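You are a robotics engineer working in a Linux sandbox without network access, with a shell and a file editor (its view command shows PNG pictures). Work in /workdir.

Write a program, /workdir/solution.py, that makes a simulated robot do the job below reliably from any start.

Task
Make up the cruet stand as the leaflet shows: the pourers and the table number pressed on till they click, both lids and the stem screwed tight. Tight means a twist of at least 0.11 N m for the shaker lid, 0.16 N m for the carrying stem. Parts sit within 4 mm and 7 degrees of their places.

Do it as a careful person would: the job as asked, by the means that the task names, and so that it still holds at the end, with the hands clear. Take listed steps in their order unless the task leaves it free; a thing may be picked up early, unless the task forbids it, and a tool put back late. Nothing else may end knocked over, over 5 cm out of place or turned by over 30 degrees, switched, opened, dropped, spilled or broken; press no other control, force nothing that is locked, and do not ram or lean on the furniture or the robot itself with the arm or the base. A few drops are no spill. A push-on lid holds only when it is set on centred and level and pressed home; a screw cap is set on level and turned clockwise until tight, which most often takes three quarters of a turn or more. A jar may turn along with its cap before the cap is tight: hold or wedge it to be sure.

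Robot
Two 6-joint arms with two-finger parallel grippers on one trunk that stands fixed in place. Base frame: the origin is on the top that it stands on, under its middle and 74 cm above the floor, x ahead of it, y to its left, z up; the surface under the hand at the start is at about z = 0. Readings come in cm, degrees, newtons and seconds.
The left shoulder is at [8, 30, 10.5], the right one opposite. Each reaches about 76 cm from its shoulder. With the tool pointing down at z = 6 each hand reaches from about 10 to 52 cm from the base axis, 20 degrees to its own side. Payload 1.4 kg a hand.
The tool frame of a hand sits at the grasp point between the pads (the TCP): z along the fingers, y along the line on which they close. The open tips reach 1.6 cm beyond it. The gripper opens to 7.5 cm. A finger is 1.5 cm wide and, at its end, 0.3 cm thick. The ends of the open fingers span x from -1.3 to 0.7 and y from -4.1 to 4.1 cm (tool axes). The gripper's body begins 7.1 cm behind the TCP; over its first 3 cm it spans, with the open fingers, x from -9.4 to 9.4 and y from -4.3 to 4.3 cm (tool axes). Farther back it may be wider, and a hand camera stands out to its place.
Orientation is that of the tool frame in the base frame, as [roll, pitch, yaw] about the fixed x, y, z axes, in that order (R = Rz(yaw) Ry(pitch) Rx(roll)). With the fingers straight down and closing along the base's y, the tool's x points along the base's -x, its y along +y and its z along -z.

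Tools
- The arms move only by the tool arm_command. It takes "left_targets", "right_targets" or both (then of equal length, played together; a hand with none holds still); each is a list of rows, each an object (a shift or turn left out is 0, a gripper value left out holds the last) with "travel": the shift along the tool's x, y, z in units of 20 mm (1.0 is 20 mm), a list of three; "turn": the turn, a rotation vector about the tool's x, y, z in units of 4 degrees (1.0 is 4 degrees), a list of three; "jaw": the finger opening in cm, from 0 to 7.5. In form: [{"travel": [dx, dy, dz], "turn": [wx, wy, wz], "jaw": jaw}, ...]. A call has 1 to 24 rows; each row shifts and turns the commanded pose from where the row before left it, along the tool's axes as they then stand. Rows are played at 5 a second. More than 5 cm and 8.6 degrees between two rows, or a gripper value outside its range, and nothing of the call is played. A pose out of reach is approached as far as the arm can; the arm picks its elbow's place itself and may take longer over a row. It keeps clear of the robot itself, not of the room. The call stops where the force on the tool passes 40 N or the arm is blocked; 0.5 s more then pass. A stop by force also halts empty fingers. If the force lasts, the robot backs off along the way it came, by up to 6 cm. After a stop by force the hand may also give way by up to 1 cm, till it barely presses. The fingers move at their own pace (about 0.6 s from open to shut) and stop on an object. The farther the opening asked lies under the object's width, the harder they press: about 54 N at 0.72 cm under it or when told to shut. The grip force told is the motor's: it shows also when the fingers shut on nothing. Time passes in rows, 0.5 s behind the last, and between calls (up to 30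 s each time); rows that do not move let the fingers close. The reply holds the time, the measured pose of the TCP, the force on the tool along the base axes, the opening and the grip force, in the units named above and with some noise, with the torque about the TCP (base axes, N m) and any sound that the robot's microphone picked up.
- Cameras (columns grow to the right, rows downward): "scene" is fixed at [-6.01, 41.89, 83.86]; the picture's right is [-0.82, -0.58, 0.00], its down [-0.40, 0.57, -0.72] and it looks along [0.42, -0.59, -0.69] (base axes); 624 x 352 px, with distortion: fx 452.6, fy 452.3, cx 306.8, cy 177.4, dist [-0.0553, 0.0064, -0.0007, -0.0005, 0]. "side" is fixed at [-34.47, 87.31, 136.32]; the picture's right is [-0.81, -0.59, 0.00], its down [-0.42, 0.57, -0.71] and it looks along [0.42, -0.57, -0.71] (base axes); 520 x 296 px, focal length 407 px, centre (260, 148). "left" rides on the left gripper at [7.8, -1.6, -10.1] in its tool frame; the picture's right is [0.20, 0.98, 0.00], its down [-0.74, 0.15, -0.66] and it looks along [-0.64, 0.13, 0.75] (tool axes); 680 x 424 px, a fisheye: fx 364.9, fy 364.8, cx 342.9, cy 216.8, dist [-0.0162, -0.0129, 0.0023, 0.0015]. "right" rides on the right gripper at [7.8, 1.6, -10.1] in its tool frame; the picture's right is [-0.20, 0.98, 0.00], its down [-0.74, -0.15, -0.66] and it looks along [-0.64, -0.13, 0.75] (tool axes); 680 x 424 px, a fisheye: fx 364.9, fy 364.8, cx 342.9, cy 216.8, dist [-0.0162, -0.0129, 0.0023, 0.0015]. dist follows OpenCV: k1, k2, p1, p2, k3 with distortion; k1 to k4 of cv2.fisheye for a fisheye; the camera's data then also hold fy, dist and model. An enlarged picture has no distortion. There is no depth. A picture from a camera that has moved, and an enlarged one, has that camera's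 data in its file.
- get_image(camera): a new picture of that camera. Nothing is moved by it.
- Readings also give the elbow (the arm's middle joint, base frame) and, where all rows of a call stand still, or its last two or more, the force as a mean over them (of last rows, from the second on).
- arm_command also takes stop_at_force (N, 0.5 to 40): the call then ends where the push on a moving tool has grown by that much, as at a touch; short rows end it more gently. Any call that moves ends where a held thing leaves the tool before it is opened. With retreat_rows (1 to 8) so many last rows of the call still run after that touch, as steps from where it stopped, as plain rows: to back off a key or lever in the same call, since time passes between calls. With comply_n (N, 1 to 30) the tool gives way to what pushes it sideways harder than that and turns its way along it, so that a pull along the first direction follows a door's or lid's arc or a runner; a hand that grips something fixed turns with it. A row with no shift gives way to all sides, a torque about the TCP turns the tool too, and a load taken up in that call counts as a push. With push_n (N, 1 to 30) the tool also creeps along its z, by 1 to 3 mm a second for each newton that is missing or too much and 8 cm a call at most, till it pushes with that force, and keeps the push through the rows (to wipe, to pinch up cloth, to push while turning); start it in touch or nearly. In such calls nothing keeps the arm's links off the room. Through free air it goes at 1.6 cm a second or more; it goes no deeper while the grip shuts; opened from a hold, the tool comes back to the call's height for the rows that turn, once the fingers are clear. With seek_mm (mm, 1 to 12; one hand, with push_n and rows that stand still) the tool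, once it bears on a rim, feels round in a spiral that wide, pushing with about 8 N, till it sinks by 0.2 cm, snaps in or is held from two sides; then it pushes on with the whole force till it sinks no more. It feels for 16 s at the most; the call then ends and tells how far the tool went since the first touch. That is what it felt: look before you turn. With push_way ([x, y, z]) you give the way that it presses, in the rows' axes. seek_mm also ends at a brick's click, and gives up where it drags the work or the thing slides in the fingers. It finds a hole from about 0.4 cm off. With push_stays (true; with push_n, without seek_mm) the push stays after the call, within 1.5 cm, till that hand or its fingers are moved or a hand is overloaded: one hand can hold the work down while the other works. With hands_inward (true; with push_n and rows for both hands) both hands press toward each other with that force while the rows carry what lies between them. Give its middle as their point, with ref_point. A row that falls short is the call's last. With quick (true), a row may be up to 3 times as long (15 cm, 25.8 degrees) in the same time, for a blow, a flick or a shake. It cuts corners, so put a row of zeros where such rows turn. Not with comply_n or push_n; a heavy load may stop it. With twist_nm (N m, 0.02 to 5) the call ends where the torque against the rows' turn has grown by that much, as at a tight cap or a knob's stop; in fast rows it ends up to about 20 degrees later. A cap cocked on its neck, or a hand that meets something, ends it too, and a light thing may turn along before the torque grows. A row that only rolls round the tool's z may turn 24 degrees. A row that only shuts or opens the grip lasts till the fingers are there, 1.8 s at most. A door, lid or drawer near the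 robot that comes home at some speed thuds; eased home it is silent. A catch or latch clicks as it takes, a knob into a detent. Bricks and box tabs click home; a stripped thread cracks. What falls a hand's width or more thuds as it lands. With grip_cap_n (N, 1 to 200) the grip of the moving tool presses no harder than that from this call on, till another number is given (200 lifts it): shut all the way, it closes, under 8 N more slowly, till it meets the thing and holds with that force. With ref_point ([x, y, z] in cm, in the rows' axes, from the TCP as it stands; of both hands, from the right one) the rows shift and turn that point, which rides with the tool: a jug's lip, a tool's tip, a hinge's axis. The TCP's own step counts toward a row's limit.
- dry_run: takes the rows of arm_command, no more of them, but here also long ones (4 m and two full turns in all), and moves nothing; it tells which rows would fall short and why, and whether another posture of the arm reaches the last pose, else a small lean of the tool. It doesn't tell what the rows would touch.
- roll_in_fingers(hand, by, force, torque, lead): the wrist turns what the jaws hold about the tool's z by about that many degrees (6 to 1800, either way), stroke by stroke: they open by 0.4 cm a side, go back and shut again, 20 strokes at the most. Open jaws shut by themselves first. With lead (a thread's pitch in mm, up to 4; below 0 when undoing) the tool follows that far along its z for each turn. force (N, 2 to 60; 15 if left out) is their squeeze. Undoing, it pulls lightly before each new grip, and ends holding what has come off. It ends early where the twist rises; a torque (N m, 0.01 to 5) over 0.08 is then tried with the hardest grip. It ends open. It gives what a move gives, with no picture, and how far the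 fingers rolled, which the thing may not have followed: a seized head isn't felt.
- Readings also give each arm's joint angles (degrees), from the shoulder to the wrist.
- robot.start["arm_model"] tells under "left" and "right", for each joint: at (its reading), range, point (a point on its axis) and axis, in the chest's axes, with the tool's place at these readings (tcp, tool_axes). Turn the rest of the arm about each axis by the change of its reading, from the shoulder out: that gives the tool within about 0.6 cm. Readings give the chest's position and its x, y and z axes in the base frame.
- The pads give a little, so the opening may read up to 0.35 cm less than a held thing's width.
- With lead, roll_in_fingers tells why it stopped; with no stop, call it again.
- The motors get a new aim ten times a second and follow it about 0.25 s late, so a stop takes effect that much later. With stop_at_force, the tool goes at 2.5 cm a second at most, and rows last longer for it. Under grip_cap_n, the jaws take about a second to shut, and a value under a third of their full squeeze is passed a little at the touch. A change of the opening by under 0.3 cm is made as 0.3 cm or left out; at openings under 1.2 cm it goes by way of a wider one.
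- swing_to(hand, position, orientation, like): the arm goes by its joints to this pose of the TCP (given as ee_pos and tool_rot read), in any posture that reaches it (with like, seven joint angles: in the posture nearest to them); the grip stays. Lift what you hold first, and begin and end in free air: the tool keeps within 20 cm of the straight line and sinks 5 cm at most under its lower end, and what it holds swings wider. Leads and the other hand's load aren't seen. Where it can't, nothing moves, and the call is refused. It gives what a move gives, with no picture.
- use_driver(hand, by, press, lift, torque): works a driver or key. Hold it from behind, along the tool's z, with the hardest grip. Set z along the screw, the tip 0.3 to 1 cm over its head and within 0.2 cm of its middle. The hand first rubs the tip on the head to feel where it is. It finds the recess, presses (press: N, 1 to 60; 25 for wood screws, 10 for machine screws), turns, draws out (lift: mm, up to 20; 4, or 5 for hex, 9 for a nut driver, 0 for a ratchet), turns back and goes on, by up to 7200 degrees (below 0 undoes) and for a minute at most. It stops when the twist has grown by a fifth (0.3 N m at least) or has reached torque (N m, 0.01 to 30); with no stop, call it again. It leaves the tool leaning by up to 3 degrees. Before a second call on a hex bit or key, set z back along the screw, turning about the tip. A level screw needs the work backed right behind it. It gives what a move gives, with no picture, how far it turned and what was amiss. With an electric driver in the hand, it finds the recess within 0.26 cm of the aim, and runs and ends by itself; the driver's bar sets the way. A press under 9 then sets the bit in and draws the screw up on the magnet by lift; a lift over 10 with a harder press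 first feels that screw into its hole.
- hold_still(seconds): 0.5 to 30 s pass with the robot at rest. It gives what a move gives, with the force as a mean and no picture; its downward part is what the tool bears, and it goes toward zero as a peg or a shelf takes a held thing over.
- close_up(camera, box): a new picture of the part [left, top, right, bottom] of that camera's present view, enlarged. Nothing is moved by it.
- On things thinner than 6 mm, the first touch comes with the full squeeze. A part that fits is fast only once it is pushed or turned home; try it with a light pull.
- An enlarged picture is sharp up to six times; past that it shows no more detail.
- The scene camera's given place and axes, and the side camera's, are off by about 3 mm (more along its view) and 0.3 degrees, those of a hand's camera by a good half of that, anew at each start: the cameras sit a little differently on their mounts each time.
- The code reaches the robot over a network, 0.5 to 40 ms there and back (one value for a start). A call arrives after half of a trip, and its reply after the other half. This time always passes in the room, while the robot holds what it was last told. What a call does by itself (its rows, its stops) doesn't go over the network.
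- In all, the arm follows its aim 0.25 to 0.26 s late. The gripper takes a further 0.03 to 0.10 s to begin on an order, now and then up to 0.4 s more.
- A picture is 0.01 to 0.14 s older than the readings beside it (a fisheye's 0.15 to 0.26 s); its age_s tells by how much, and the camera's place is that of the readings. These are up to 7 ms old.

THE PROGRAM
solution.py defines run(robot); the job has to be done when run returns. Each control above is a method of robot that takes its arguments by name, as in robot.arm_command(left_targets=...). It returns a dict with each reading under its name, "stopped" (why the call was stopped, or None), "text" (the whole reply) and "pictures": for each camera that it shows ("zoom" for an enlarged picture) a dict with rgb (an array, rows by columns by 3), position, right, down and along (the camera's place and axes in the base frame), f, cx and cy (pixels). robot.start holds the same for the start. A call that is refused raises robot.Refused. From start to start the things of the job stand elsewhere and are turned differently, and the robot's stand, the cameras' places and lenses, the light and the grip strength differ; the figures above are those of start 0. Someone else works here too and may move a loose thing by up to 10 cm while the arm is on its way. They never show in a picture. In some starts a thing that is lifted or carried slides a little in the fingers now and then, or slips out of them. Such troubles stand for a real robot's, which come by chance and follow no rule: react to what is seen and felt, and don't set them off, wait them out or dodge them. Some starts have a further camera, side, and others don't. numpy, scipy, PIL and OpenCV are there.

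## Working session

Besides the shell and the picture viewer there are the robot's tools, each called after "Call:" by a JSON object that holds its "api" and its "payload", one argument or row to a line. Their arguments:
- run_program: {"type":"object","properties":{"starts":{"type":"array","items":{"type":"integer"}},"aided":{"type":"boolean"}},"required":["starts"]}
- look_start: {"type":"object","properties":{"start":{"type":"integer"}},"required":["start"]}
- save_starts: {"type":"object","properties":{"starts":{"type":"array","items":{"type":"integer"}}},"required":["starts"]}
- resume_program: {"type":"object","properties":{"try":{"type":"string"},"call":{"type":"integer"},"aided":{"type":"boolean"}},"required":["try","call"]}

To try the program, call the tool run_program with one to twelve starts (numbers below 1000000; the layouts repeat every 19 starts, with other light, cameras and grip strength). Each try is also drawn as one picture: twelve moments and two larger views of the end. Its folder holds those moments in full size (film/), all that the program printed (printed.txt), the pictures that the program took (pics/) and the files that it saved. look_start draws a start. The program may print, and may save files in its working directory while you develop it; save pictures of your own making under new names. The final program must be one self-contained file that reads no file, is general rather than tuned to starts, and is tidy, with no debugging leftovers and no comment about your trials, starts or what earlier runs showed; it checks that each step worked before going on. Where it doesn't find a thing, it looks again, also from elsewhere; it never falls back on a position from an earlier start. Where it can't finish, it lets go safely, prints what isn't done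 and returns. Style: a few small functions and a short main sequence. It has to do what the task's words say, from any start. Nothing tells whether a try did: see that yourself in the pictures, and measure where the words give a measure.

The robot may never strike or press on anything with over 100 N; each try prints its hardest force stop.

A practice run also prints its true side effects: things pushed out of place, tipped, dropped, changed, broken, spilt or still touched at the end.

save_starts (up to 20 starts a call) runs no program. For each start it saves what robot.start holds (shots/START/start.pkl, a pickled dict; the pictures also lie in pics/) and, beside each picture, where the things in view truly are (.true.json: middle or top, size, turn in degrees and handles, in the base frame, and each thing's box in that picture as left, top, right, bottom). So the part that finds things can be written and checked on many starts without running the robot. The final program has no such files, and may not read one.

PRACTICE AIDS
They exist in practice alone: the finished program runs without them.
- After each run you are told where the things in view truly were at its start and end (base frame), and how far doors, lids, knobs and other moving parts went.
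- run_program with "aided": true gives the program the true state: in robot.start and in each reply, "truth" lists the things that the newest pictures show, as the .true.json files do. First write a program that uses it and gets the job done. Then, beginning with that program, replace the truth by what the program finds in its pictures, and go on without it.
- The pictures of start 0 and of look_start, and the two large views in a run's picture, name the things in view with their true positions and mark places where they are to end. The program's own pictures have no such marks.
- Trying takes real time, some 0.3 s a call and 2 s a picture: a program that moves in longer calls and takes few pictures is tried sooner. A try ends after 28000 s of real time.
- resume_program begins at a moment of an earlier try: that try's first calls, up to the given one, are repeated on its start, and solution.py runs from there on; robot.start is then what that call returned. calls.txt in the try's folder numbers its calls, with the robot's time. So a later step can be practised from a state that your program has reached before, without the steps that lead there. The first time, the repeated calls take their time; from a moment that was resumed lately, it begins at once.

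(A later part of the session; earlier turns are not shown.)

```bash
cd /workdir; cat src/m3_see.py
```

```text
# ---------------------------------------------------------------- pictures

SKYLINE = 15  # Higher outlines stand against the room's clutter and are not fitted.


class Picture:
    """A picture with its lens. Its colour cast is that of an earlier one, or else of its own bright parts."""

    def __init__(self, data, earlier=None):
        self.rgb = data['rgb'].astype(np.float32)
        logs = np.log(cv2.GaussianBlur(self.rgb, (0, 0), 1.2) + 12)
        chroma, bright = logs[..., ::2] - logs[..., 1:2], logs[..., 1] >= np.percentile(logs[..., 1], 80)
        self.cast = earlier.cast if earlier else np.median(chroma[bright], 0)
        self.hues = np.argmin([length(chroma - (self.cast + hue)) for hue in HUES.values()], 0).astype(np.int8)
        self.tints = (logs @ np.where(POLARITY.any(1)[:, None], POLARITY, .33).T).astype(np.float16)
        self.size = np.array(self.rgb.shape[1::-1])
        self.focal = np.array([data['f'], data.get('fy', data['f'])])
        self.centre = np.array([data['cx'], data['cy']])
        self.model, self.dist = data.get('model'), data.get('dist')
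        u, _, vt = np.linalg.svd(np.array([data['right'], data['down'], data['along']]).T)
        self.given = frame(u @ vt, data['position'])

    def project(self, Q):
        """Pixels of points in the camera's frame."""
        if self.model == 'fisheye':
            r = length(Q[..., :2]) + 1e-9
            angle = np.minimum(np.arctan2(r, Q[..., 2]), 1.4)
            xy = Q[..., :2] * (angle * np.polyval(np.r_[self.dist[::-1], 1], angle ** 2) / r)[..., None]
        else:
            xy = np.clip(Q[..., :2] / np.maximum(Q[..., 2:], 1e-3), -1.5, 1.5)
            if self.model:
                k1, k2, p1, p2, k3 = self.dist
                r2 = np.sum(xy * xy, -1, keepdims=True)
                xy = xy * (np.polyval([k3, k2, k1, 1], r2) + 2 * xy @ [[p2], [p1]]) + r2 * [p2, p1]
        return xy * self.focal + self.centre

    def inside(self, uv, border=0):
        return ((uv > border) & (uv < self.size - 1 - border)).all(-1)

    def pixel(self, uv):
        """Index of the nearest pixels."""
        uv = np.clip(uv + .5, 0, self.size - 1).astype(int)
        return uv[..., 1], uv[..., 0]

    def render(self, placed, balls=np.zeros((0, 4))):
        """Distance and colour per pixel of (mesh, pose) pairs and of balls, all in the camera's frame."""
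        outlines, far, colours = [], [], []
        for mesh, T in placed:
            front = np.sum((inv(T)[:3, 3] - mesh.quads[:, 0]) * mesh.normals, 1) > 0
            Q = apply(T, mesh.quads[front])
            uv = self.project(Q)
            shown = (Q[..., 2].min(1) > 1) & (uv.max(1) > 0).all(1) & (uv.min(1) < self.size).all(1)
            outlines += list(uv[shown])
            far += list(length(Q[shown].mean(1)))
            colours += list(mesh.quad_colours[front][shown])
        balls = balls[balls[:, 2] > balls[:, 3]]
        across = unit(np.cross(balls[:, :3], Y))
        rim = balls[:, None, :3] + 1.1 * balls[:, None, 3:] * np.stack(
            [np.cos(a) * across + np.sin(a) * np.cross(unit(balls[:, :3]), across)
             for a in np.arange(10) * np.pi / 5], 1)
        outlines += list(self.project(rim))
        far += list(length(balls[:, :3]) - balls[:, 3])
        face = np.full(self.rgb.shape[:2], -1, np.int32)
        for k in np.argsort(far)[::-1].tolist():
            cv2.fillConvexPoly(face, np.rint(outlines[k] * 16).astype(np.int32), k, 8, 4)
        return np.append(far, 1e3)[face], np.array(colours + [0] * len(balls) + [-1])[face]

    def outline(self, mesh, T, rendered=None, top=np.inf):
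        """The visible outline of a mesh up to some height: its points, pixels, outward normals, colours and weights."""
        E = mesh.edges
        middle = (E[:, 0] + E[:, 1]) / 2
        sight = inv(T)[:3, 3] - middle
        keep = (np.sum(sight * E[:, 2], 1) * np.sum(sight * E[:, 3], 1) < 0) & (mesh.edge_colours > 0)
        E, points, colours = E[keep], middle[keep], mesh.edge_colours[keep]
        Q = apply(T, points)
        uv, far = self.project(Q), length(Q)
        along = self.project(apply(T, E[:, 1])) - self.project(apply(T, E[:, 0]))
        normals = unit(along[:, ::-1] * [1, -1])
        outward = self.project(apply(T, points + .01 * (E[:, 2] + E[:, 3]))) - uv
        normals *= np.sign(np.sum(normals * outward, 1))[:, None]
        keep = (Q[:, 2] > 2) & (points[:, 2] < top)
        if rendered:
            depth, colour = rendered
            outer, inner = self.pixel(uv + 2.5 * normals), self.pixel(uv - 1.5 * normals)
            keep &= (self.inside(uv, 6) & (depth[outer] > far - .45) & (depth[inner] > far - 2)
                     & (colour[inner] == colours) & ((colour[outer] != colours) | (depth[outer] > far + 3)))
        return points[keep], uv[keep], normals[keep], colours[keep], np.minimum(length(along)[keep] / 4, 1.5)

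    def motion(self, T, points):
        """Pixels that points of a body move per degree and per cm of the body's own turn and shift."""
        steps = np.concatenate([np.radians(np.cross(np.eye(3)[:, None], points)), np.eye(3)[:, None] + 0 * points])
        return np.moveaxis(self.project(apply(T, points + steps / 1e3)) - self.project(apply(T, points)), 0, -1) * 1e3

    def edges(self, uv, normals, colours, reach):
        """Offsets along the normals, and strengths, of the four likeliest edges of the right colour at each point."""
        offsets = np.arange(-reach - 2, reach + 2.01, .5)
        profile = 0
        for aside in (-1.5, 0, 1.5):
            at = ((uv + aside * normals[:, ::-1] * [1, -1])[:, None] + offsets[:, None] * normals[:, None])
            profile += cv2.remap(self.rgb, at.astype(np.float32), None, cv2.INTER_CUBIC, None, cv2.BORDER_REPLICATE) / 3
        root = np.sqrt(np.maximum(profile, 0) + 12)
        steep = length(profile[:, 2:-6] - profile[:, 6:-2]) / (2 * root[:, 4:-4].mean(2))
        step, polarity = 2 * np.log(root[:, :-8] / root[:, 8:]), POLARITY[colours][:, None]
        agrees = np.sum(step * polarity, 2) / (length(step) * length(polarity) + .02)
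        gate = np.where(polarity.any(2), np.clip(4 * agrees, 0, 1), 1)[:, 1:-1]
        a, b, c = steep[:, :-2], steep[:, 1:-1], steep[:, 2:]
        where = offsets[5:-5] + .5 * np.clip(.5 * (a - c) / np.minimum(a - 2 * b + c, -1e-6), -.5, .5)
        strength = np.where((b > a) & (b >= c), gate * b * b / (b * b + 1.44), 0)
        best = np.argsort(-strength, 1)[:, :4]
        return np.take_along_axis(where, best, 1), np.take_along_axis(strength, best, 1)

    def contrast(self, uv, normals, colours, gap):
        """From -0.3 to 1: how well the colour steps across the outline at each point."""
        inner, outer = [self.tints[self.pixel(uv + side * normals) + (colours,)].astype(np.float32)
                        for side in (-gap, gap)]
        step = inner - outer
        return np.maximum(np.tanh(4 * np.where(POLARITY[colours].any(-1), step, np.abs(step))), -.3) * self.inside(uv)

    def painted(self, mesh, poses, rendered, count=40):
        """At each of some poses that are much alike, from 0 to 1: whether the visible surface of a mesh has its hues,
        and how much of it has them where what is rendered has not."""
        (depth, colour), quads, centres = rendered, mesh.quads, mesh.quads.mean(1)
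        facing = np.sum(unit(inv(poses[len(poses) // 2])[:3, 3] - centres) * mesh.normals, 1).clip(0)
        area = length(np.cross(quads[:, 2] - quads[:, 0], quads[:, 3] - quads[:, 1])) * facing * (mesh.quad_colours > 0)
        some = evenly(area, count)
        Q = apply(poses, centres[some])
        pixel = self.pixel(uv := self.project(Q))
        shown = self.inside(uv) & (depth[pixel] > length(Q) - 1.5)
        right = shown & (self.hues[pixel] == HUE_OF[mesh.quad_colours[some]])
        share = (right.sum(1) + .4) / (shown.sum(1) + 1)
        return np.clip(4 * share - .6, 0, 1), np.mean(right & (self.hues[pixel] != HUE_OF[colour[pixel]]), 1)


def evenly(weights, count):
    """So many indices, spread evenly by weight."""
    return np.searchsorted(np.cumsum(weights), (np.arange(count) + .5) / count * weights.sum())


def search(picture, uv, normals, colours, weights, motion):
    """Try out the main ways in which an outline may be off. Gives the best offset, and what stays free after it."""
    some = RANDOM.choice(len(uv), min(len(uv), 300), False, weights / weights.sum())
    uv, normals, colours, motion = uv[some], normals[some], colours[some], motion[some]
    _, spread, ways = np.linalg.svd(np.concatenate(motion) / np.sqrt(len(uv)), full_matrices=False)
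    count = min(np.sum(spread > 1), 8) if spread[0] > 2.5 else 0
    spread, ways = spread[:count], ways[:count]
    best = np.zeros((1, count))
    if count:
        tries = RANDOM.normal(size=(int(np.clip(300 * spread[0], 1000, 5000)), count)) * 1.4
        for gap in np.geomspace(np.clip(spread[0] / 2, 3.5, 14), 2, 5 + 3 * (spread[0] > 8)):
            moved = uv + np.moveaxis(motion @ ways.T @ tries.T, 2, 0)
            score = picture.contrast(moved, normals, colours, gap).mean(1) - .003 * np.sum(tries ** 2, 1)
            best = tries[np.argsort(-score)[:30]]
            jitter = RANDOM.normal(size=(600, count)) * np.minimum((.6 * gap - .5) / spread, .5)
            tries = np.r_[best, np.repeat(best, 20, 0) + jitter]
    return best[0] @ ways, np.eye(motion.shape[2]) - ways.T * np.maximum(1 - 1.5 / spread, 0) @ ways


def fit(picture, placed, others, balls, root):
    """Fit (mesh, pose) pairs to a picture. Each has seven unknowns, turn, shift and swelling, which are root @ u
    with u of unit variance. Gives u, what the picture tells of it, and each mesh's share of found outline."""
    roots = root.reshape(len(placed), 7, -1)
    u, trust = np.zeros(len(root)), np.ones(len(placed))
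    for reach in 0, 8, 5, 4:
        now = [(mesh, nudge(T, (r @ u)[:6])) for (mesh, T), r in zip(placed, roots)]
        rendered = picture.render(now + others, balls)
        lines = [picture.outline(mesh, T, rendered, SKYLINE) for mesh, T in now]
        motion = np.concatenate([picture.motion(T, line[0]) @ r[:6] for (_, T), line, r in zip(now, lines, roots)])
        _, uv, normals, colours, weights = map(np.concatenate, zip(*lines))
        owner = np.repeat(np.arange(len(lines)), [len(line[0]) for line in lines])
        seen = np.bincount(owner, weights, len(placed))
        if len(uv) < 10:
            return 0 * u, np.zeros_like(root), 0 * seen, 0 * seen
        if reach == 0:
            free = np.eye(len(u))
            for group in [owner >= 0] + [owner == k for k in np.argsort(-seen) if seen[k] > 8]:
                step, rest = search(picture, (uv + motion @ u)[group], normals[group], colours[group], weights[group],
                                    motion[group] @ free)
                u, free = u + free @ step, free @ rest
            continue
        offsets, strengths = picture.edges(uv, normals, colours, reach)
        rows = np.einsum('ij,ijk->ik', normals, motion) + roots[owner, 6]
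        offsets += (rows @ u - roots[owner, 6] @ u)[:, None]
        for blur in np.geomspace(reach / 2.5, max(reach / 6, .7), 6):
            likely = strengths * np.exp(-.5 * ((offsets - (rows @ u)[:, None]) / blur) ** 2)
            share = likely / (likely.sum(1, keepdims=True) + .1) * (weights * trust[owner])[:, None] / (2 * blur) ** 2
            told = rows.T * share.sum(1) @ rows
            u = np.linalg.solve(told + np.eye(len(u)), rows.T @ np.sum(share * offsets, 1))
        found = np.bincount(owner, weights * likely.max(1), len(placed)) / (seen + 1e-6)
        trust = np.clip(found * 10 - 1.2, 0, 1) * np.clip(seen / 10 - .5, 0, 1) if reach < 8 else trust
    return u, told, found * [picture.painted(mesh, T[None], rendered)[0][0] for mesh, T in now], seen
```

```bash
cd /workdir; cat src/m4_world.py
```

```text
# ---------------------------------------------------------------- what is known of the room

class Belief:
    """A Kalman filter over the errors of all bodies."""

    def __init__(self):
        self.cov, self.bodies = np.zeros((0, 0)), []

    def add(self, body, spread):
        slot = slice(len(self.cov), len(self.cov) + len(spread))
        self.cov = np.pad(self.cov, (0, len(spread)))
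        self.cov[slot, slot] = np.diag(np.square(spread))
        self.bodies.append(body)
        return slot

    def whiten(self, rows, noise):
        """The root of a measurement's covariance, and the gain from the whitened measurement to the errors."""
        root = np.linalg.cholesky(rows @ self.cov @ rows.T + np.diag(np.square(noise)))
        return root, np.linalg.solve(root, rows @ self.cov).T

    def update(self, gain, u, share):
        self.cov -= gain @ share @ gain.T
        step = gain @ u
        for body in self.bodies:
            body.correct(step[body.slot])

    def state(self):
        return self.cov.copy(), [dict(vars(body)) for body in self.bodies]

    def restore(self, state):
        self.cov = state[0].copy()
        for body, values in zip(self.bodies, state[1]):
            vars(body).update(values)

    def transform(self, slot, rows):
        self.cov[slot] = rows @ self.cov
        self.cov[:, slot] = self.cov @ rows.T


def spread(turn, at):
    return np.r_[np.ones(3) * turn, np.ones(3) * at]


class Body:
    """Something rigid whose pose on its parent is estimated."""

    def __init__(self, parent, local, doubt, shape=None, name=''):
        self.parent, self.local, self.shape, self.name, self.misses = parent, local, shape, name, 0
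        self.belief = parent.belief if parent else Belief()
        self.slot = self.belief.add(self, doubt)

    @property
    def T(self):
        return self.parent.T @ self.local if self.parent else self.local

    def chain(self):
        """This body and all that carry it."""
        return [self] + (self.parent.chain() if self.parent else [])

    def correct(self, step):
        self.local = nudge(self.local, step)

    def motion(self):
        """How the errors turn and shift this body in the room."""
        rows = self.parent.motion() if self.parent else np.zeros((6, len(self.belief.cov)))
        rows[:, self.slot] += adjoint(self.T)
        return rows

    def error(self, other):
        """How the errors turn and shift this body, in its own axes, against another."""
        return adjoint(inv(self.T)) @ (self.motion() - other.motion())

    def doubt(self, other):
        rows = self.error(other)
        return rows @ self.belief.cov @ rows.T

    def loosen(self, turn, at, about=None):
        """Allow for an unknown turn and shift of that size, in the room's axes or about some pose."""
        axes = adjoint(inv(self.T) @ (shift(*self.T[:3, 3]) if about is None else about))
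        self.belief.cov[self.slot, self.slot] += axes * spread(turn, at) ** 2 @ axes.T

    def attach(self, parent):
        self.belief.transform(self.slot, self.error(parent))
        self.parent, self.local = parent, inv(parent.T) @ self.T

    def put(self, parent, local, turn, at):
        """Forget what was known of this body and start again from a pose."""
        self.belief.transform(self.slot, np.zeros((6, len(self.belief.cov))))
        self.parent, self.local, self.misses = parent, local, 0
        self.loosen(turn, at)

    def constrain(self, other, misfit, noise):
        """Take in that misfit(pose on the other body) is about zero."""
        T = inv(other.T) @ self.T
        slope = np.array([misfit(nudge(T, step)) - misfit(T) for step in np.eye(6) / 1e3]).T * 1e3
        root, gain = self.belief.whiten(slope @ self.error(other), noise)
        self.belief.update(gain, np.linalg.solve(root, -misfit(T)), np.eye(len(root)))

    def distance(self, points):
        """From points to this body's solids; under zero within them."""
        P, nearest = apply(inv(self.T), points), np.full(len(points), 99.0)
        corners = self.shape.mesh.quads[::7, 0]
        near = ((P > corners.min(0) - 9) & (P < corners.max(0) + 9)).all(1)
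        P = P[near]
        for s in self.shape.solids:
            x, y = np.abs(P[:, 0] - s.x) - s.half_x, np.abs(P[:, 1] - s.y) - s.half_y
            flat = outside(x, y) - s.radius
            flat = np.abs(flat) - s.wall if s.wall else flat
            nearest[near] = np.minimum(nearest[near], outside(flat, np.maximum(s.low - P[:, 2], P[:, 2] - s.high)))
        return nearest


def outside(a, b):
    return np.hypot(np.maximum(a, 0), np.maximum(b, 0)) + np.minimum(np.maximum(a, b), 0)


def read_pose(reply, hand):
    axes = Rotation.from_euler('xyz', reply[hand + '_tool_rot'], degrees=True).as_matrix()
    return frame(axes, reply[hand + '_ee_pos'])


class Arm(Body):
    """An arm whose joints differ from their readings by an offset, a slope, their play and a slow drift."""
    PLAY = np.array([.22, .22, .22, .22, .22, .42])
    STIFFNESS = np.radians([80, 80, 80, 10, 10, 10])
    DRIFT = .4

    def __init__(self, robot, table, name):
        super().__init__(table, None, np.repeat([2, .6, .08, self.DRIFT], 6), name=name)
        self.robot, self.errors = robot, np.r_[np.zeros(12), self.PLAY, np.zeros(6)]
        self.base = np.r_[robot.start['arm_model'][name]['point'][0][:2], robot.start['chest position'][2]]
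        self.fingers = {side: Body(self, np.eye(4), spread(.1, .02), shape) for side, shape in FINGERS.items()}
        self.read, self.lag = inverse(self.base, read_pose(robot.start, name)), np.zeros(6)
        self.held, self.shut, self.heard, self.side = None, False, '', np.sign(self.base[1])
        self.shy, self.mishaps = 0, []
        self.sense(robot.start)
        self.aim = self.given
        self.mount = inv(self.given) @ Picture(robot.start['pictures'][name]).given
        self.camera = Body(self, self.mount, spread(.17, (.13, .13, .22)), name=name)

    def lookout(self, towards):
        """A high pose from which the hand's camera sees the table in that direction."""
        return forward(self.base, self.errors[:6] + [np.clip(towards, -70, 70), -10, 3, 83, 0, 0])[-1]

    @property
    def home(self):
        return self.lookout(25 * self.side)

    def spare(self, q):
        """How far joint angles are from the nearest end of a range."""
        return np.minimum(q - self.errors[:6] - LOW, HIGH - q + self.errors[:6]).min(-1)

    def terms(self, read, lag):
        return np.hstack([np.eye(6), np.diag((read - [0, 30, -10, 55, 0, 0]) / 40), np.diag(lag), np.eye(6)])

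    @property
    def q(self):
        return self.read + self.terms(self.read, self.lag) @ self.errors

    @property
    def T(self):
        return forward(self.base, self.q)[-1]

    def correct(self, step):
        self.errors = self.errors + step

    def motion(self):
        joints = np.array([adjoint(T)[:, :3] @ axis for T, axis in zip(forward(self.base, self.q), AXES)]).T
        rows = np.zeros((6, len(self.belief.cov)))
        rows[:, self.slot] = joints @ self.terms(self.read, self.lag)
        return rows

    def drift(self, travel, more=0):
        """Allow for the errors having changed over so many degrees of travel, and by some more in each joint."""
        keep, slot = np.exp(-travel / 50), slice(self.slot.stop - 6, self.slot.stop)
        self.errors = np.r_[self.errors[:-6], keep * self.errors[-6:]]
        self.belief.transform(slot, np.eye(len(self.belief.cov))[slot] * keep)
        self.belief.cov[slot, slot] += np.eye(6) * (self.DRIFT ** 2 * (1 - keep ** 2) + more ** 2)

    def sense(self, reply, corners=()):
        """Take in the readings after a move that went by these joint readings."""
        self.reply, self.given, self.jaw = reply, read_pose(reply, self.name), reply[self.name + '_grip_width']
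        travel, before = 0, self.read
        for read in [*corners, inverse(self.base, self.given)]:
            self.lag = np.clip(self.lag - (read - self.read) / self.PLAY, -1, 1)
            travel, self.read = travel + length(read - self.read), read
        self.drift(travel, ((self.read - before) / 100) ** 2)
        for side, finger in self.fingers.items():
            finger.local = shift(y=side * self.jaw / 2)

    def reading_for(self, q, lag):
        return np.clip(q - self.terms(q - self.errors[:6], lag) @ self.errors, LOW + 1.5, HIGH - 1.5)

    def play(self, poses, corners=(), touching=False, **options):
        """Command poses, given as they would be read, and tell why the move ended early, if it did.
        In free air the aim is then taken to be where the tool is. An arm that has met the other grows shy of it."""
        poses = spaced(np.concatenate([[self.aim], poses]))
        steps = change(np.concatenate([[self.aim], poses[:-1]]), poses)
        rows = [dict(travel=list(step[3:] / 2), turn=list(step[:3] / 4)) for step in steps]
        for first in range(0, len(rows), 24):
            reply = self.robot.arm_command(**{self.name + '_targets': rows[first:first + 24]}, **options)
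            self.heard += reply.get('heard') or ''
            self.shy = min(self.shy + 1.5 * ('meet the other arm' in reply['text']), 6)
            short = re.search(r'out of reach.*?(\d+)', reply['text'])
            if stopped := reply['stopped'] or short and 'out of reach':
                poses, corners = poses[:first + int(short[1])] if short else poses, ()
                break
        self.sense(reply, corners)
        self.aim = poses[-1] if touching and not reply['stopped'] else self.given
        if self.held and self.jaw < self.held.shape.grip.width - 1:
            part, self.held = self.held, None
            part.put(self.parent, shift(*part.T[:2, 3]), 0, 0)
            self.grip(part.shape.grip.width)
            raise Missing(part)
        return stopped

    def follow(self, corners, pace=2.5):
        """Move by the joints through true joint angles."""
        ways = np.diff([self.q, *corners], axis=0)
        reads = [self.reading_for(q, -np.clip(way / self.PLAY, -1, 1)) for q, way in zip(corners, ways)]
        poses = []
        for a, b in zip([self.read] + reads, reads):
            fine = forward(self.base, np.linspace(a, b, 9))[-1]
            steps = change(fine[:-1], fine[1:])
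            count = int(12 * max(length(steps[:, 3:]).max() / pace, length(steps[:, :3]).max() / 7.5)) + 2
            eased = (1 - np.cos(np.linspace(0, np.pi, count + 1)[1:, None])) / 2
            poses += list(forward(self.base, a + eased * (b - a))[-1])
        stopped = self.play(np.array(poses + poses[-1:]), reads[:-1])
        if stopped and (stopped != 'out of reach' or length(self.q - corners[-1]) > 5):
            raise Trouble(f'the {self.name} arm was stopped: {stopped}')

    def pressing(self, q, at, way=-Z):
        """How far the joints' aims must be set off, per newton, for the tool to bear on a point."""
        levers = [np.cross(T[..., :3, :3] @ axis, at - T[..., :3, 3]) @ way
                  for T, axis in zip(forward(self.base, q), AXES)]
        return np.stack(levers, -1) / 100 / self.STIFFNESS

    def line(self, goal, pace=.6, turn=5, pivot=None, press=None, way=-Z, **options):
        """Move the tool, or a pivot that rides with it, straight to a true pose. With press, it is in touch with
        something and comes to bear straight down with that many newtons."""
        offset = inv(self.T) @ (self.T if pivot is None else pivot)
        step = change(self.T @ offset, goal @ offset)
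        count = int(max(length(step[3:]) / pace, length(step[:3]) / turn, 0 if press is None else 3)) + 1
        shares = np.r_[np.arange(1, count + 1) / count, 1][:, None]
        q = inverse(self.base, nudge(self.T @ offset, shares * step) @ inv(offset))
        reads = np.array([self.reading_for(a, np.clip(self.lag - (a - self.q) / self.PLAY, -1, 1)) for a in q])
        if press is not None:
            ramp, at = np.minimum(shares * count / 4, 1), (forward(self.base, q)[-1] @ offset)[:, :3, 3]
            reads += (1 - ramp) * (inverse(self.base, self.aim) - self.read) + ramp * press * self.pressing(q, at, way)
        return self.play(forward(self.base, reads)[-1], touching=press is not None, **options)

    def settle(self, goal, way):
        """Come to a pose with every joint turning as it will when the tool goes on that way, which leaves no play."""
        q = inverse(self.base, goal)
        back = inverse(self.base, shift(*-way) @ goal) - q
        self.follow([q + np.where(back < -.15, np.minimum(back, -.9), np.maximum(back, .9)), q], pace=.8)

    def grip(self, jaw):
        self.shut = jaw == 0
        self.sense(self.robot.arm_command(**{self.name + '_targets': [dict(jaw=float(min(jaw, 7.5))), {}, {}]}))

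    def bulk(self):
        return self.balls(self.q, self.jaw)

    def balls(self, q, jaw, fingers=True):
        """Balls (x, y, z, radius) that fill the hand, what it holds, and the links, at these joint angles."""
        hand = [(FINGER_BALLS + [0, jaw / 2, 0, 0]) * [1, side, 1, 1] for side in (-1, 1) if fingers]
        hand += [[[*self.mount[:3, 3] - 1.3 * self.mount[:3, 2], 2]], HAND_BALLS]
        if self.held and fingers:
            skin = self.held.shape.mesh.quads[:, 0]
            hand.append(np.pad(apply(self.held.local, skin[::len(skin) // 90 | 1]), ((0, 0), (0, 1))))
        frames = forward(self.base, q)
        groups = [(frames[-1], np.concatenate(hand))] + [(frames[i], balls) for i, balls in LINK_BALLS.items()]
        centres = np.concatenate([apply(T, balls[:, :3]) for T, balls in groups], -2)
        radii = np.concatenate([balls[:, 3:] for _, balls in groups])
        return np.concatenate([centres, np.broadcast_to(radii, centres.shape[:-1] + (1,))], -1)


class Room:
    """The robot, its cameras and the things on the table."""

    def __init__(self, robot):
        self.robot, self.things = robot, []
        self.table = Body(None, np.eye(4), np.zeros(6))
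        self.belief = self.table.belief
        self.arms = [Arm(robot, self.table, name) for name in ('left', 'right')]
        self.lenses = {name: Picture(data) for name, data in robot.start['pictures'].items()}
        self.scene = Body(self.table, self.lenses['scene'].given, spread(.3, (.3, .3, .5)), name='scene')
        self.cameras = [arm.camera for arm in self.arms] + [self.scene]

    def other(self, arm):
        return self.arms[arm is self.arms[0]]

    def view(self, camera, picture):
        """The estimated pose from which a picture was taken."""
        if camera is self.scene:
            return camera.T @ inv(self.lenses[camera.name].given) @ picture.given
        return camera.T @ inv(camera.parent.given @ camera.parent.mount) @ picture.given

    def snap(self, camera, at=None, half=8):
        """A new picture; enlarged, if a point is given, to about half cm round it. None if that is not in view."""
        lens = self.lenses[camera.name]
        if at is None:
            return Picture(self.robot.get_image(camera=camera.name)['pictures'][camera.name], lens)
        Q = apply(inv(camera.T), at)
        uv, reach = lens.project(Q), max(half * lens.focal[0] / length(Q), 24)
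        if Q[2] < 0 or not lens.inside(uv, 10):
            return None
        box = np.clip([uv - reach, uv + reach], 0, lens.size).astype(int).ravel().tolist()
        return Picture(self.robot.close_up(camera=camera.name, box=box)['pictures']['zoom'], lens)

    def stage(self, camera, picture):
        """The bodies in a picture with their meshes and poses, and what else hides them, in the camera's frame."""
        back, bodies = inv(self.view(camera, picture)), []
        for body in self.things + [finger for arm in self.arms for finger in arm.fingers.values()]:
            Q = apply(back @ body.T, body.shape.mesh.quads[::11, 0])
            if np.any((Q[:, 2] > 1) & picture.inside(picture.project(Q), -20)):
                bodies.append(body)
        balls = np.concatenate([arm.balls(arm.q, 0, False) for arm in self.arms if arm is not camera.parent])
        return (bodies, [(body.shape.mesh, back @ body.T) for body in bodies],
                [(PALM, back @ arm.T) for arm in self.arms], np.c_[apply(back, balls[:, :3]), balls[:, 3]])

    def look(self, camera, at=None, half=8, picture=None):
        """Correct the belief by a picture. Gives, for each body that should be in view, how much of it was found."""
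        picture = picture or self.snap(camera, at, half)
        bodies, placed, others, balls = self.stage(camera, picture) if picture else [[]] * 4
        if not bodies:
            return {}
        rows = np.concatenate([np.pad(body.error(camera), ((0, 1), (0, 0))) for body in bodies])
        noise = np.concatenate([np.r_[spread(.15, .02 + .0004 * length(T[:3, 3])),
                                      .4 + .015 * picture.focal[0] / length(T[:3, 3])] for _, T in placed])
        root, gain = self.belief.whiten(rows, noise)
        u, told, found, seen = fit(picture, placed, others, balls, root)
        self.belief.update(gain, u, np.eye(len(u)) - inv(np.eye(len(u)) + told))
        DBG.looked(self, camera, picture, bodies, found, seen, u)  # dbg
        for body, share, amount in zip(bodies, found, seen):
            if amount > 20 or share > .4:
                body.misses = (body.misses + 1) * (share < .15)
        return {body: share for body, share, amount in zip(bodies, found, seen) if amount > 10}
```

```bash
cd /workdir; cat src/m7_hands.py src/m8_task.py
```

```text
# ---------------------------------------------------------------- picking and placing

COLLAR_GRIPPED = 2.22  # Jaws that read wider on a standing pourer have caught the socket under it too.


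def nearest(part, T, local, like):
    """Of the tool poses that hold a part at pose T, however it is turned about its axis, the one most like another."""
    tools = T @ spin(Z, [0, 180] if part.shape.turns else np.arange(360)) @ local
    return tools[np.sum(tools[:, :3, :3] * like[:3, :3], (1, 2)).argmax()]


def grasp_on(part, plan, like):
    return nearest(part, part.T, grasps(part, plan.lean)[0, 0], like)


def seated(part, seat, slack=1):
    off = inv(seat_pose(seat)) @ part.T
    return length(off[:3, 3]) < .4 * slack and tilt(off) < 6 * slack


def pictures(room, arm, at):
    """A point as seen by the working hand, the other hand and the fixed camera."""
    views = (arm.camera, None), (room.other(arm).camera, at), (room.scene, at)
    return [(camera, picture) for camera, point in views if (picture := room.snap(camera, point))]


def watch(room, thing, shots):
    """Correct the belief by pictures. Gives how much of a thing each of them shows."""
    looks = [room.look(camera, picture=picture) for camera, picture in shots]
    return [look[thing] for look in looks if thing in look] or [0]


def unsettle(room, thing, doubt):
    """Allow for a thing having slid on the table or in the fingers, and for the arm being off."""
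    if thing.parent in room.things:
        thing.loosen(0, (.03, .03, 0))
        unsettle(room, thing.parent, doubt)
    elif thing.parent in room.arms:
        thing.loosen(doubt * np.array([.7, 7, 3 * bool(thing.shape.turns)]), doubt * np.array([.6, .05, .6]),
                     thing.parent.T)
        thing.parent.drift(0, 1.3 * doubt)
    elif lying(thing.T):
        thing.loosen((doubt, doubt, 4 * doubt), (doubt, doubt, .1 * doubt))
    else:
        thing.loosen((0, 0, 4 * doubt * bool(thing.shape.turns)), (doubt, doubt, 0))


def confirm(room, arm, thing, at=None):
    """Make sure that a thing is still about where it was, or as it was in the fingers.
    That it has moved is believed only where this explains the pictures clearly better."""
    shots = pictures(room, arm, middle(thing.shape, thing.T) if at is None else at)
    before, trials = room.belief.state(), []
    for doubt, order in (.2, shots), (1, shots), (1, shots[::-1]):
        room.belief.restore(before)
        unsettle(room, thing, doubt)
        shares = watch(room, thing, order)
        trials.append((np.mean(shares) - .07 * doubt, max(shares), room.belief.state()))
        DBG.log('  confirm', thing.name, doubt, np.round(shares, 2), DBG.err(thing))  # dbg
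        if min(shares) > .3 and np.mean(shares) > .38:
            break
    _, best, after = max(trials, key=score)
    room.belief.restore(after if best > .22 else before)
    if best <= .22 and thing is not arm.held:
        raise Missing(thing)


def close_on(room, plan, part, like):
    """Bring the open hand round a part, looking on the way, and shut it."""
    arm = plan.arm
    travel(room, arm, coming(grasp_on(part, plan, like), [5])[0])
    room.look(arm.camera)
    for _ in range(3):
        tool = grasp_on(part, plan, like)
        arm.settle(coming(tool, [3])[0], way_in(tool))
        if room.look(arm.camera).get(part, 1) < .2:
            confirm(room, arm, part)
        miss = change(arm.T, coming(grasp_on(part, plan, like), [3])[0])
        DBG.log('  hover', part.name, DBG.err(part), 'miss', miss, 'sd', np.sqrt(np.diag(part.doubt(arm))))  # dbg
        if length(miss[3:]) < .25:
            break
    shut(arm, part, grasp_on(part, plan, like))


def shut(arm, part, tool):
    arm.line(tool)
    arm.grip(0)
    DBG.log('  gripped', part.name, arm.jaw, arm.reply[arm.name + '_grasp_force'], DBG.err(part))  # dbg
    if not -.6 < arm.jaw - part.shape.grip.width < .1:
        let_go(arm, part)
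        raise Missing(part)


def lift(room, arm, part):
    for thing in room.things:
        if thing.parent is part and thing.name == 'socket':
            thing.attach(room.table)
    part.attach(arm)
    arm.held = part
    part.loosen(2, .15)
    part.constrain(arm, lambda T: np.r_[apply(T, part.shape.grip.height * Z)[1], T[1, 2]], (.04, .015))
    arm.drift(3)
    arm.line(shift(z=3.5) @ arm.T)
    room.look(arm.camera)


def inspect(room, part):
    """Go near a part that has toppled or gone astray, and see just how it lies."""
    cost, tools, *_ = holds(room, room.things, part, Seat(room.table, part.T))
    k = np.unravel_index(cost.argmin(), cost.shape)
    if cost[k] < np.inf:
        room.arms[k[0]].grip(7.5)
        travel(room, room.arms[k[0]], coming(tools[k], [5])[0], short=4)
    find_again(room, part)
    confirm(room, room.arms[k[0]], part)


def fetch(room, plan, part):
    """Take hold of a part, and lift it unless it already is where it is to be fastened."""
    arm, planned = plan.arm, part.T
    there = plan.seat.press and seated(part, plan.seat, 2.5)
    like = plan.place if there else plan.pick
    DBG.log('PLAN', part.name, '%.1f' % plan.cost, plan.arm.name, plan.lean, plan.sweep, plan.seat.on.name, *plan.seat.local[:3, 2:].T)  # dbg
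    arm.grip(opening(part))
    travel(room, arm, coming(like, [5])[0], short=6)
    confirm(room, arm, part)
    if length(part.T[:3, 3] - planned[:3, 3]) > 1.5:
        raise Trouble(f'the {part.name} has moved')
    close_on(room, plan, part, like)
    if there:
        return
    if part.shape is POURER and not lying(part.T) and arm.jaw > COLLAR_GRIPPED:
        arm.grip(opening(part))
        shut(arm, part, shift(z=.25) @ arm.T)
    lift(room, arm, part)


def call_helper(room, plan, tool, point):
    """Have the other hand watch a point, out of the way of a tool that works there."""
    helper = room.other(plan.arm)
    busy = [shift(z=1) @ tool, *turned(tool, shift(*point), np.linspace(0, plan.sweep, 4))]
    with suppress(Trouble):
        travel(room, helper, viewpoint(room, helper, point, busy), may_ask=False)
    DBG.log('  helper', helper.name, helper.q, apply(inv(helper.camera.T), point), helper.shy)  # dbg
    room.look(helper.camera)


def align(room, plan, part):
    """Hold a part just over its seat, watched by the other hand."""
    arm, seat = plan.arm, plan.seat

    def aim(height):
        return nearest(part, seat_pose(seat, seat.depth + height), inv(part.local), plan.place)

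    travel(room, arm, aim(2.5), short=5)
    if seat.on is room.table:
        return travel(room, arm, aim(1))
    mouth = seat_pose(seat, seat.depth)
    call_helper(room, plan, aim(0), mouth[:3, 3] + Z)
    confirm(room, arm, seat.on, mouth[:3, 3])
    travel(room, arm, aim(2.5))
    confirm(room, arm, part, mouth[:3, 3] + 2 * Z)
    for _ in range(4):
        arm.settle(aim(.7), -Z)
        shares = watch(room, part, pictures(room, arm, mouth[:3, 3] + Z))
        if max(shares) < .3 or min(shares) < .12:
            confirm(room, arm, part, mouth[:3, 3] + Z)
        off = inv(seat_pose(seat, seat.depth)) @ part.T
        DBG.log('  align', part.name, DBG.err(part), '|', DBG.err(seat.on), 'off', off[:3, 3], 'tilt %.1f' % tilt(off), 'sd', np.sqrt(np.diag(part.doubt(seat.on))))  # dbg
        if length(off[:2, 3]) < .08 and tilt(off) < 1.5 and length(change(arm.T, aim(.7))[:3]) < 2.5:
            break


def turned(tool, axis, angle):
    """A tool's pose after a clockwise turn about the plumb line through a pose."""
    return shift(*axis[:3, 3]) @ spin(Z, -angle) @ shift(*-axis[:3, 3]) @ tool


def lower(arm, part, seat):
    """Lower a part till it bears. Gives how high over its seat it has come to rest."""
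    arm.line(shift(z=seat_pose(seat)[2, 3] - part.T[2, 3]) @ arm.T, pace=.3, press=0)
    arm.line(arm.T, pivot=part.T, press=4)
    DBG.log('  down', part.name, '%.2f' % (part.T[2, 3] - seat_pose(seat)[2, 3]), DBG.err(part), arm.reply[arm.name + '_force'])  # dbg
    return part.T[2, 3] - seat_pose(seat)[2, 3]


def set_down(arm, part, seat):
    """Put a part into its seat. While it catches on the rim, try again a little to the side, in a widening spiral."""
    arm.heard, over = '', arm.T
    for k in itertools.count(1):
        height = lower(arm, part, seat)
        if not seat.depth or -.45 < height < seat.depth / 2 + .27:
            break
        arm.line(arm.T, press=0)
        arm.line(shift(z=1.5 + max(seat.depth - height, 0)) @ arm.T)
        if k > 5 or not 0 < height < seat.depth + .5:
            arm.drift(0, .5)
            part.loosen(0, (0, 0, max(height - seat.depth, 0)))
            raise Trouble(f'the {part.name} did not go into its place')
        arm.settle(shift(*apply(spin(Z, 137 * k), .1 * k ** .5 * X)) @ over, -Z)
    arm.held = None
    part.attach(seat.on)
    part.loosen((1.5, 1.5, 0), .15)
    if seat.press:
        part.constrain(seat.on, lambda T: np.r_[T[:2, 3] - seat.local[:2, 3], T[:2, 2]], (.08, .08, .03, .03))


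def let_go(arm, part):
    arm.line(arm.T, press=0)
    arm.grip(opening(part))
    arm.line(coming(arm.T, [5])[0], pace=1)


# ---------------------------------------------------------------- fastening

def click(plan, part):
    """Press a part on, harder and harder, till it is heard to click."""
    arm = plan.arm
    for force in range(8, 37, 4):
        if 'snap' not in arm.heard:
            arm.line(arm.T, pivot=part.T, press=force)
            DBG.show('pushed %d' % force, arm, part, plan.seat.on)  # dbg
    if 'snap' not in arm.heard:
        raise Trouble(f'the {part.name} did not click')


def stroke(plan, part, angle):
    """Turn a part under a light press. Tells whether the twist stopped the hand."""
    arm = plan.arm
    arm.line(arm.T, pivot=part.T, press=10)
    stopped = arm.line(turned(arm.T, part.T, angle), turn=max(abs(angle) / 18, 1), pivot=part.T, press=10, twist_nm=.3)
    DBG.show('turned %s' % stopped, arm, part, plan.seat.on)  # dbg
    return 'torque' in (stopped or '')


def wedged_stroke(plan, part):
    """Turn a lid while its shaker is jammed against the floor and the side of its ring. Gives the mean twist.
    The push to the side eases off when the hand goes along with it, for then the shaker is tipping."""
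    arm, seat, twists = plan.arm, plan.seat, []
    start, centre = arm.T, middle(part.shape, part.T)
    inwards = unit((seat.on.parent.T[:3, 3] - centre) * [1, 1, 0])
    for angle in 0, *[plan.sweep / 4] * 4:
        tipped = (apply(arm.T @ inv(start), centre) - centre) @ inwards
        way = np.interp(tipped, [.2, .7], [.27, 0]) * inwards - Z
        arm.line(turned(arm.T, part.T, angle), pivot=part.T, press=seat.press, way=way)
        twists.append(arm.reply[arm.name + '_moment'][2])
        DBG.show('  wedge step %.2f' % tipped, arm, part, seat.on)  # dbg
    DBG.show('wedged %s' % twists, arm, part, seat.on)  # dbg
    return np.mean(twists[1:])


def regrip(room, plan, part):
    """Open the fingers, turn them back round a part and shut them again."""
    arm = plan.arm
    arm.line(arm.T, press=0)
    arm.grip(part.shape.grip.width + 1.2)
    back = heading((grasp_on(part, plan, plan.place) @ inv(arm.T))[:3, 0])
    arm.line(turned(arm.T, part.T, -back), turn=7.5, pivot=part.T)
    part.loosen(0, (0, 0, .05))
    if part.shape is LID:
        part.parent.loosen(0, (.08, .08, 0))
    room.look(arm.camera)
    shut(arm, part, grasp_on(part, plan, plan.place))


def screw(room, plan, part):
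    """Turn a part clockwise, stroke by stroke, till it has met the seat's twist again and again."""
    met = 0
    for gone in range(0, plan.seat.thread + 720, plan.sweep):
        if part.shape is not LID:
            met = (met + .5) * stroke(plan, part, 30 if met else plan.sweep)
        elif gone + plan.sweep > plan.seat.thread - 40:
            met += min(plan.sweep, 45) / 75 * (wedged_stroke(plan, part) > plan.seat.twist)
        else:
            stroke(plan, part, plan.sweep)
        if met >= 1:
            return
        regrip(room, plan, part)
    raise Trouble(f'the {part.name} did not get tight')


# ---------------------------------------------------------------- aiming the spouts

def spout_angle(room, part):
    """How far a pourer must be turned clockwise for its spout to point as the leaflet shows."""
    top = apply(part.T, 3.5 * Z)
    shots = [(camera, picture) for camera in room.cameras if (picture := room.snap(camera, top, 5))]
    watch(room, part, shots)
    return DBG.spout(room, part, shots)


def swivel(room, plan, part, angle):
    """Turn a part clockwise by an angle, in as many strokes as that takes."""
    count = int(abs(angle) / plan.sweep) + 1
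    plan = plan._replace(place=turned(plan.place, part.T, max(-angle / count, 0)))
    close_on(room, plan, part, plan.place)
    try:
        for k in range(count):
            if k:
                regrip(room, plan, part)
            stroke(plan, part, angle / count)
    finally:
        if plan.arm.shut:
            let_go(plan.arm, part)


def ready_to_turn(room, part, seat):
    """Bring one hand over a part that is on its seat, and the other to watch. Gives the plan for turning it."""
    seat = seat._replace(press=10, twist=1)
    ways = holds(room, room.things, part, seat)
    plan = carry(room, ways, ways, seat)
    if not plan.sweep:
        raise Trouble(f'no way to turn the {part.name}')
    DBG.log('PLAN turn', part.name, '%.1f' % plan.cost, plan.arm.name, plan.lean, plan.sweep)  # dbg
    plan.arm.grip(opening(part))
    travel(room, plan.arm, coming(plan.place, [5])[0])
    room.look(plan.arm.camera)
    call_helper(room, plan, plan.place, apply(part.T, 4 * Z))
    return plan
# ---------------------------------------------------------------- the job

def steps(things):
    """The parts and their seats, in the leaflet's order."""
    stand, stem = things['stand'], things['stem']

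    def in_ring(colour):
        return Seat(stand, shift(*RINGS[colour][:2], .9), 1.6)

    yield stem, Seat(stand, shift(*STUD, 1.45), 1.15, press=12, twist=.3, thread=1450)
    yield things['oil cruet'], in_ring('yellow')
    yield things['vinegar cruet'], in_ring('red')
    for pourer, below in ('first pourer', 'oil cruet'), ('second pourer', 'vinegar cruet'):
        yield things[pourer], Seat(things[below], shift(z=9.15), 1.45, press=24)
    yield things['salt shaker'], in_ring('white')
    yield things['pepper shaker'], in_ring('black')
    for lid, below in ('first lid', 'salt shaker'), ('second lid', 'pepper shaker'):
        yield things[lid], Seat(things[below], shift(z=4.95), 1.1, press=27, twist=.11, thread=540)
    yield things['toothpick holder'], in_ring('green')
    yield things['table number'], Seat(stem, shift(z=13.1), 1.2, press=24)


def attempt(room, plan, part):
    """Bring a part that is in the fingers to its seat, fasten it and let go. Tells whether it sits there."""
    arm, seat = plan.arm, plan.seat
    if arm.held:
        align(room, plan, part)
        set_down(arm, part, seat)
    try:
        if seat.twist:
            screw(room, plan, part)
        elif seat.press:
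            click(plan, part)
    finally:
        if arm.jaw < part.shape.grip.width + .5:
            let_go(arm, part)
    if not seat.press:
        part.loosen((1, 1, 0), .15)
        confirm(room, arm, part)
    DBG.show('done', arm, part, seat.on)  # dbg
    return seated(part, seat, 2) if seat.twist else bool(seat.press) or seated(part, seat)


def take_stock(room, part):
    """Look for whatever has gone missing, and for a part that has not shown yet."""
    for thing in sorted(room.things, key=lambda thing: len(thing.chain())):
        if thing.misses > 1 and (thing.shape.grip or thing.shape is STAND) and thing.parent not in room.arms:
            find_again(room, thing)
    if part not in room.things:
        find_again(room, part)
    if part not in room.things:
        raise Trouble('it was not found')


def mount(room, part, seat, later=()):
    """Get a part fast on its seat, trying again after whatever goes wrong. Gives the reason if it can't be done.
    If its turn only comes later, it is at most moved to a handier place."""
    plan, reason = None, 'it does not stay in its place'
    for arm in room.arms:
        arm.shy, arm.mishaps = 0, []
    for _ in range(3 if later else 9):
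        try:
            take_stock(room, part)
            if not (plan and plan.arm.held):
                if tilt(part.T) > 45 or part.parent is room.table and room.arms[0].mishaps:
                    inspect(room, part)
                plan = plan_move(room, part, seat, later)
                if later and (plan.seat.on is not room.table or plan.cost > 70):
                    return None
                fetch(room, plan, part)
            if attempt(room, plan, part) and plan.seat is seat:
                return part.put(seat.on, seat.local, .2, (.02, .02, .03) if seat.press else (.09, .09, .02))
            if later:
                return None
        except (Trouble, room.robot.Refused) as trouble:
            reason = str(trouble)
            for arm in room.arms:
                arm.mishaps.append(arm.T)
            DBG.trouble(room, trouble)  # dbg
    if plan and plan.arm.held:
        put_back(room, plan, part)
    return reason


def put_back(room, plan, part):
    """Lay a part that is still in the fingers down where it was taken from."""
    for _ in range(3):
        if plan.arm.held:
            with suppress(Trouble, room.robot.Refused):
                attempt(room, plan._replace(place=plan.pick, seat=Seat(room.table, plan.pick @ part.local)), part)


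def aim_spout(room, part, seat):
    """Turn a pourer that has clicked till its spout points the right way. Gives the reason if it can't be done."""
    plan, reason = None, 'its spout points the wrong way'
    for _ in range(8):
        try:
            plan = plan or ready_to_turn(room, part, seat)
            angle = spout_angle(room, part)
            if abs(angle) < 2.5:
                return None
            swivel(room, plan, part, angle)
        except (Trouble, room.robot.Refused) as trouble:
            plan, reason = None, str(trouble)
            for arm in room.arms:
                arm.mishaps.append(arm.T)
            DBG.trouble(room, trouble)  # dbg
    return reason


def lay_out(room, things):
    """While the stand is bare, move the parts that lie where they could hardly be taken later."""
    future = {name: copy(thing) for name, thing in things.items()}
    for part, seat in steps(future):
        if tilt(part.T) > 45:
            mount(room, things[part.name], seat, list(future.values()))
        part.parent, part.local = seat.on, seat.local


def make_up(room):
    """Do the leaflet's steps, and tell of each that can't be done."""
    things = survey(room)
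    lay_out(room, things)
    for part, seat in steps(things):
        if any(arm.held for arm in room.arms):
            reason = 'a hand is not free'
        elif things['stand'] not in seat.on.chain():
            reason = f'the {seat.on.name} is not on the stand'
        else:
            reason = mount(room, part, seat) or part.shape is POURER and aim_spout(room, part, seat)
        if reason:
            print(f'Not done: the {part.name} ({reason})')
    DBG.things = things  # dbg


def run(robot):
    robot = DBG.wrap(robot)  # dbg
    room = Room(robot)
    DBG.room = room  # dbg
    try:
        make_up(room)
    except (Trouble, robot.Refused) as trouble:
        print(f'Not done: the whole cruet stand ({trouble})')
    for arm in room.arms:
        with suppress(Trouble, robot.Refused):
            travel(room, arm, arm.home)
    DBG.final(room)  # dbg
```

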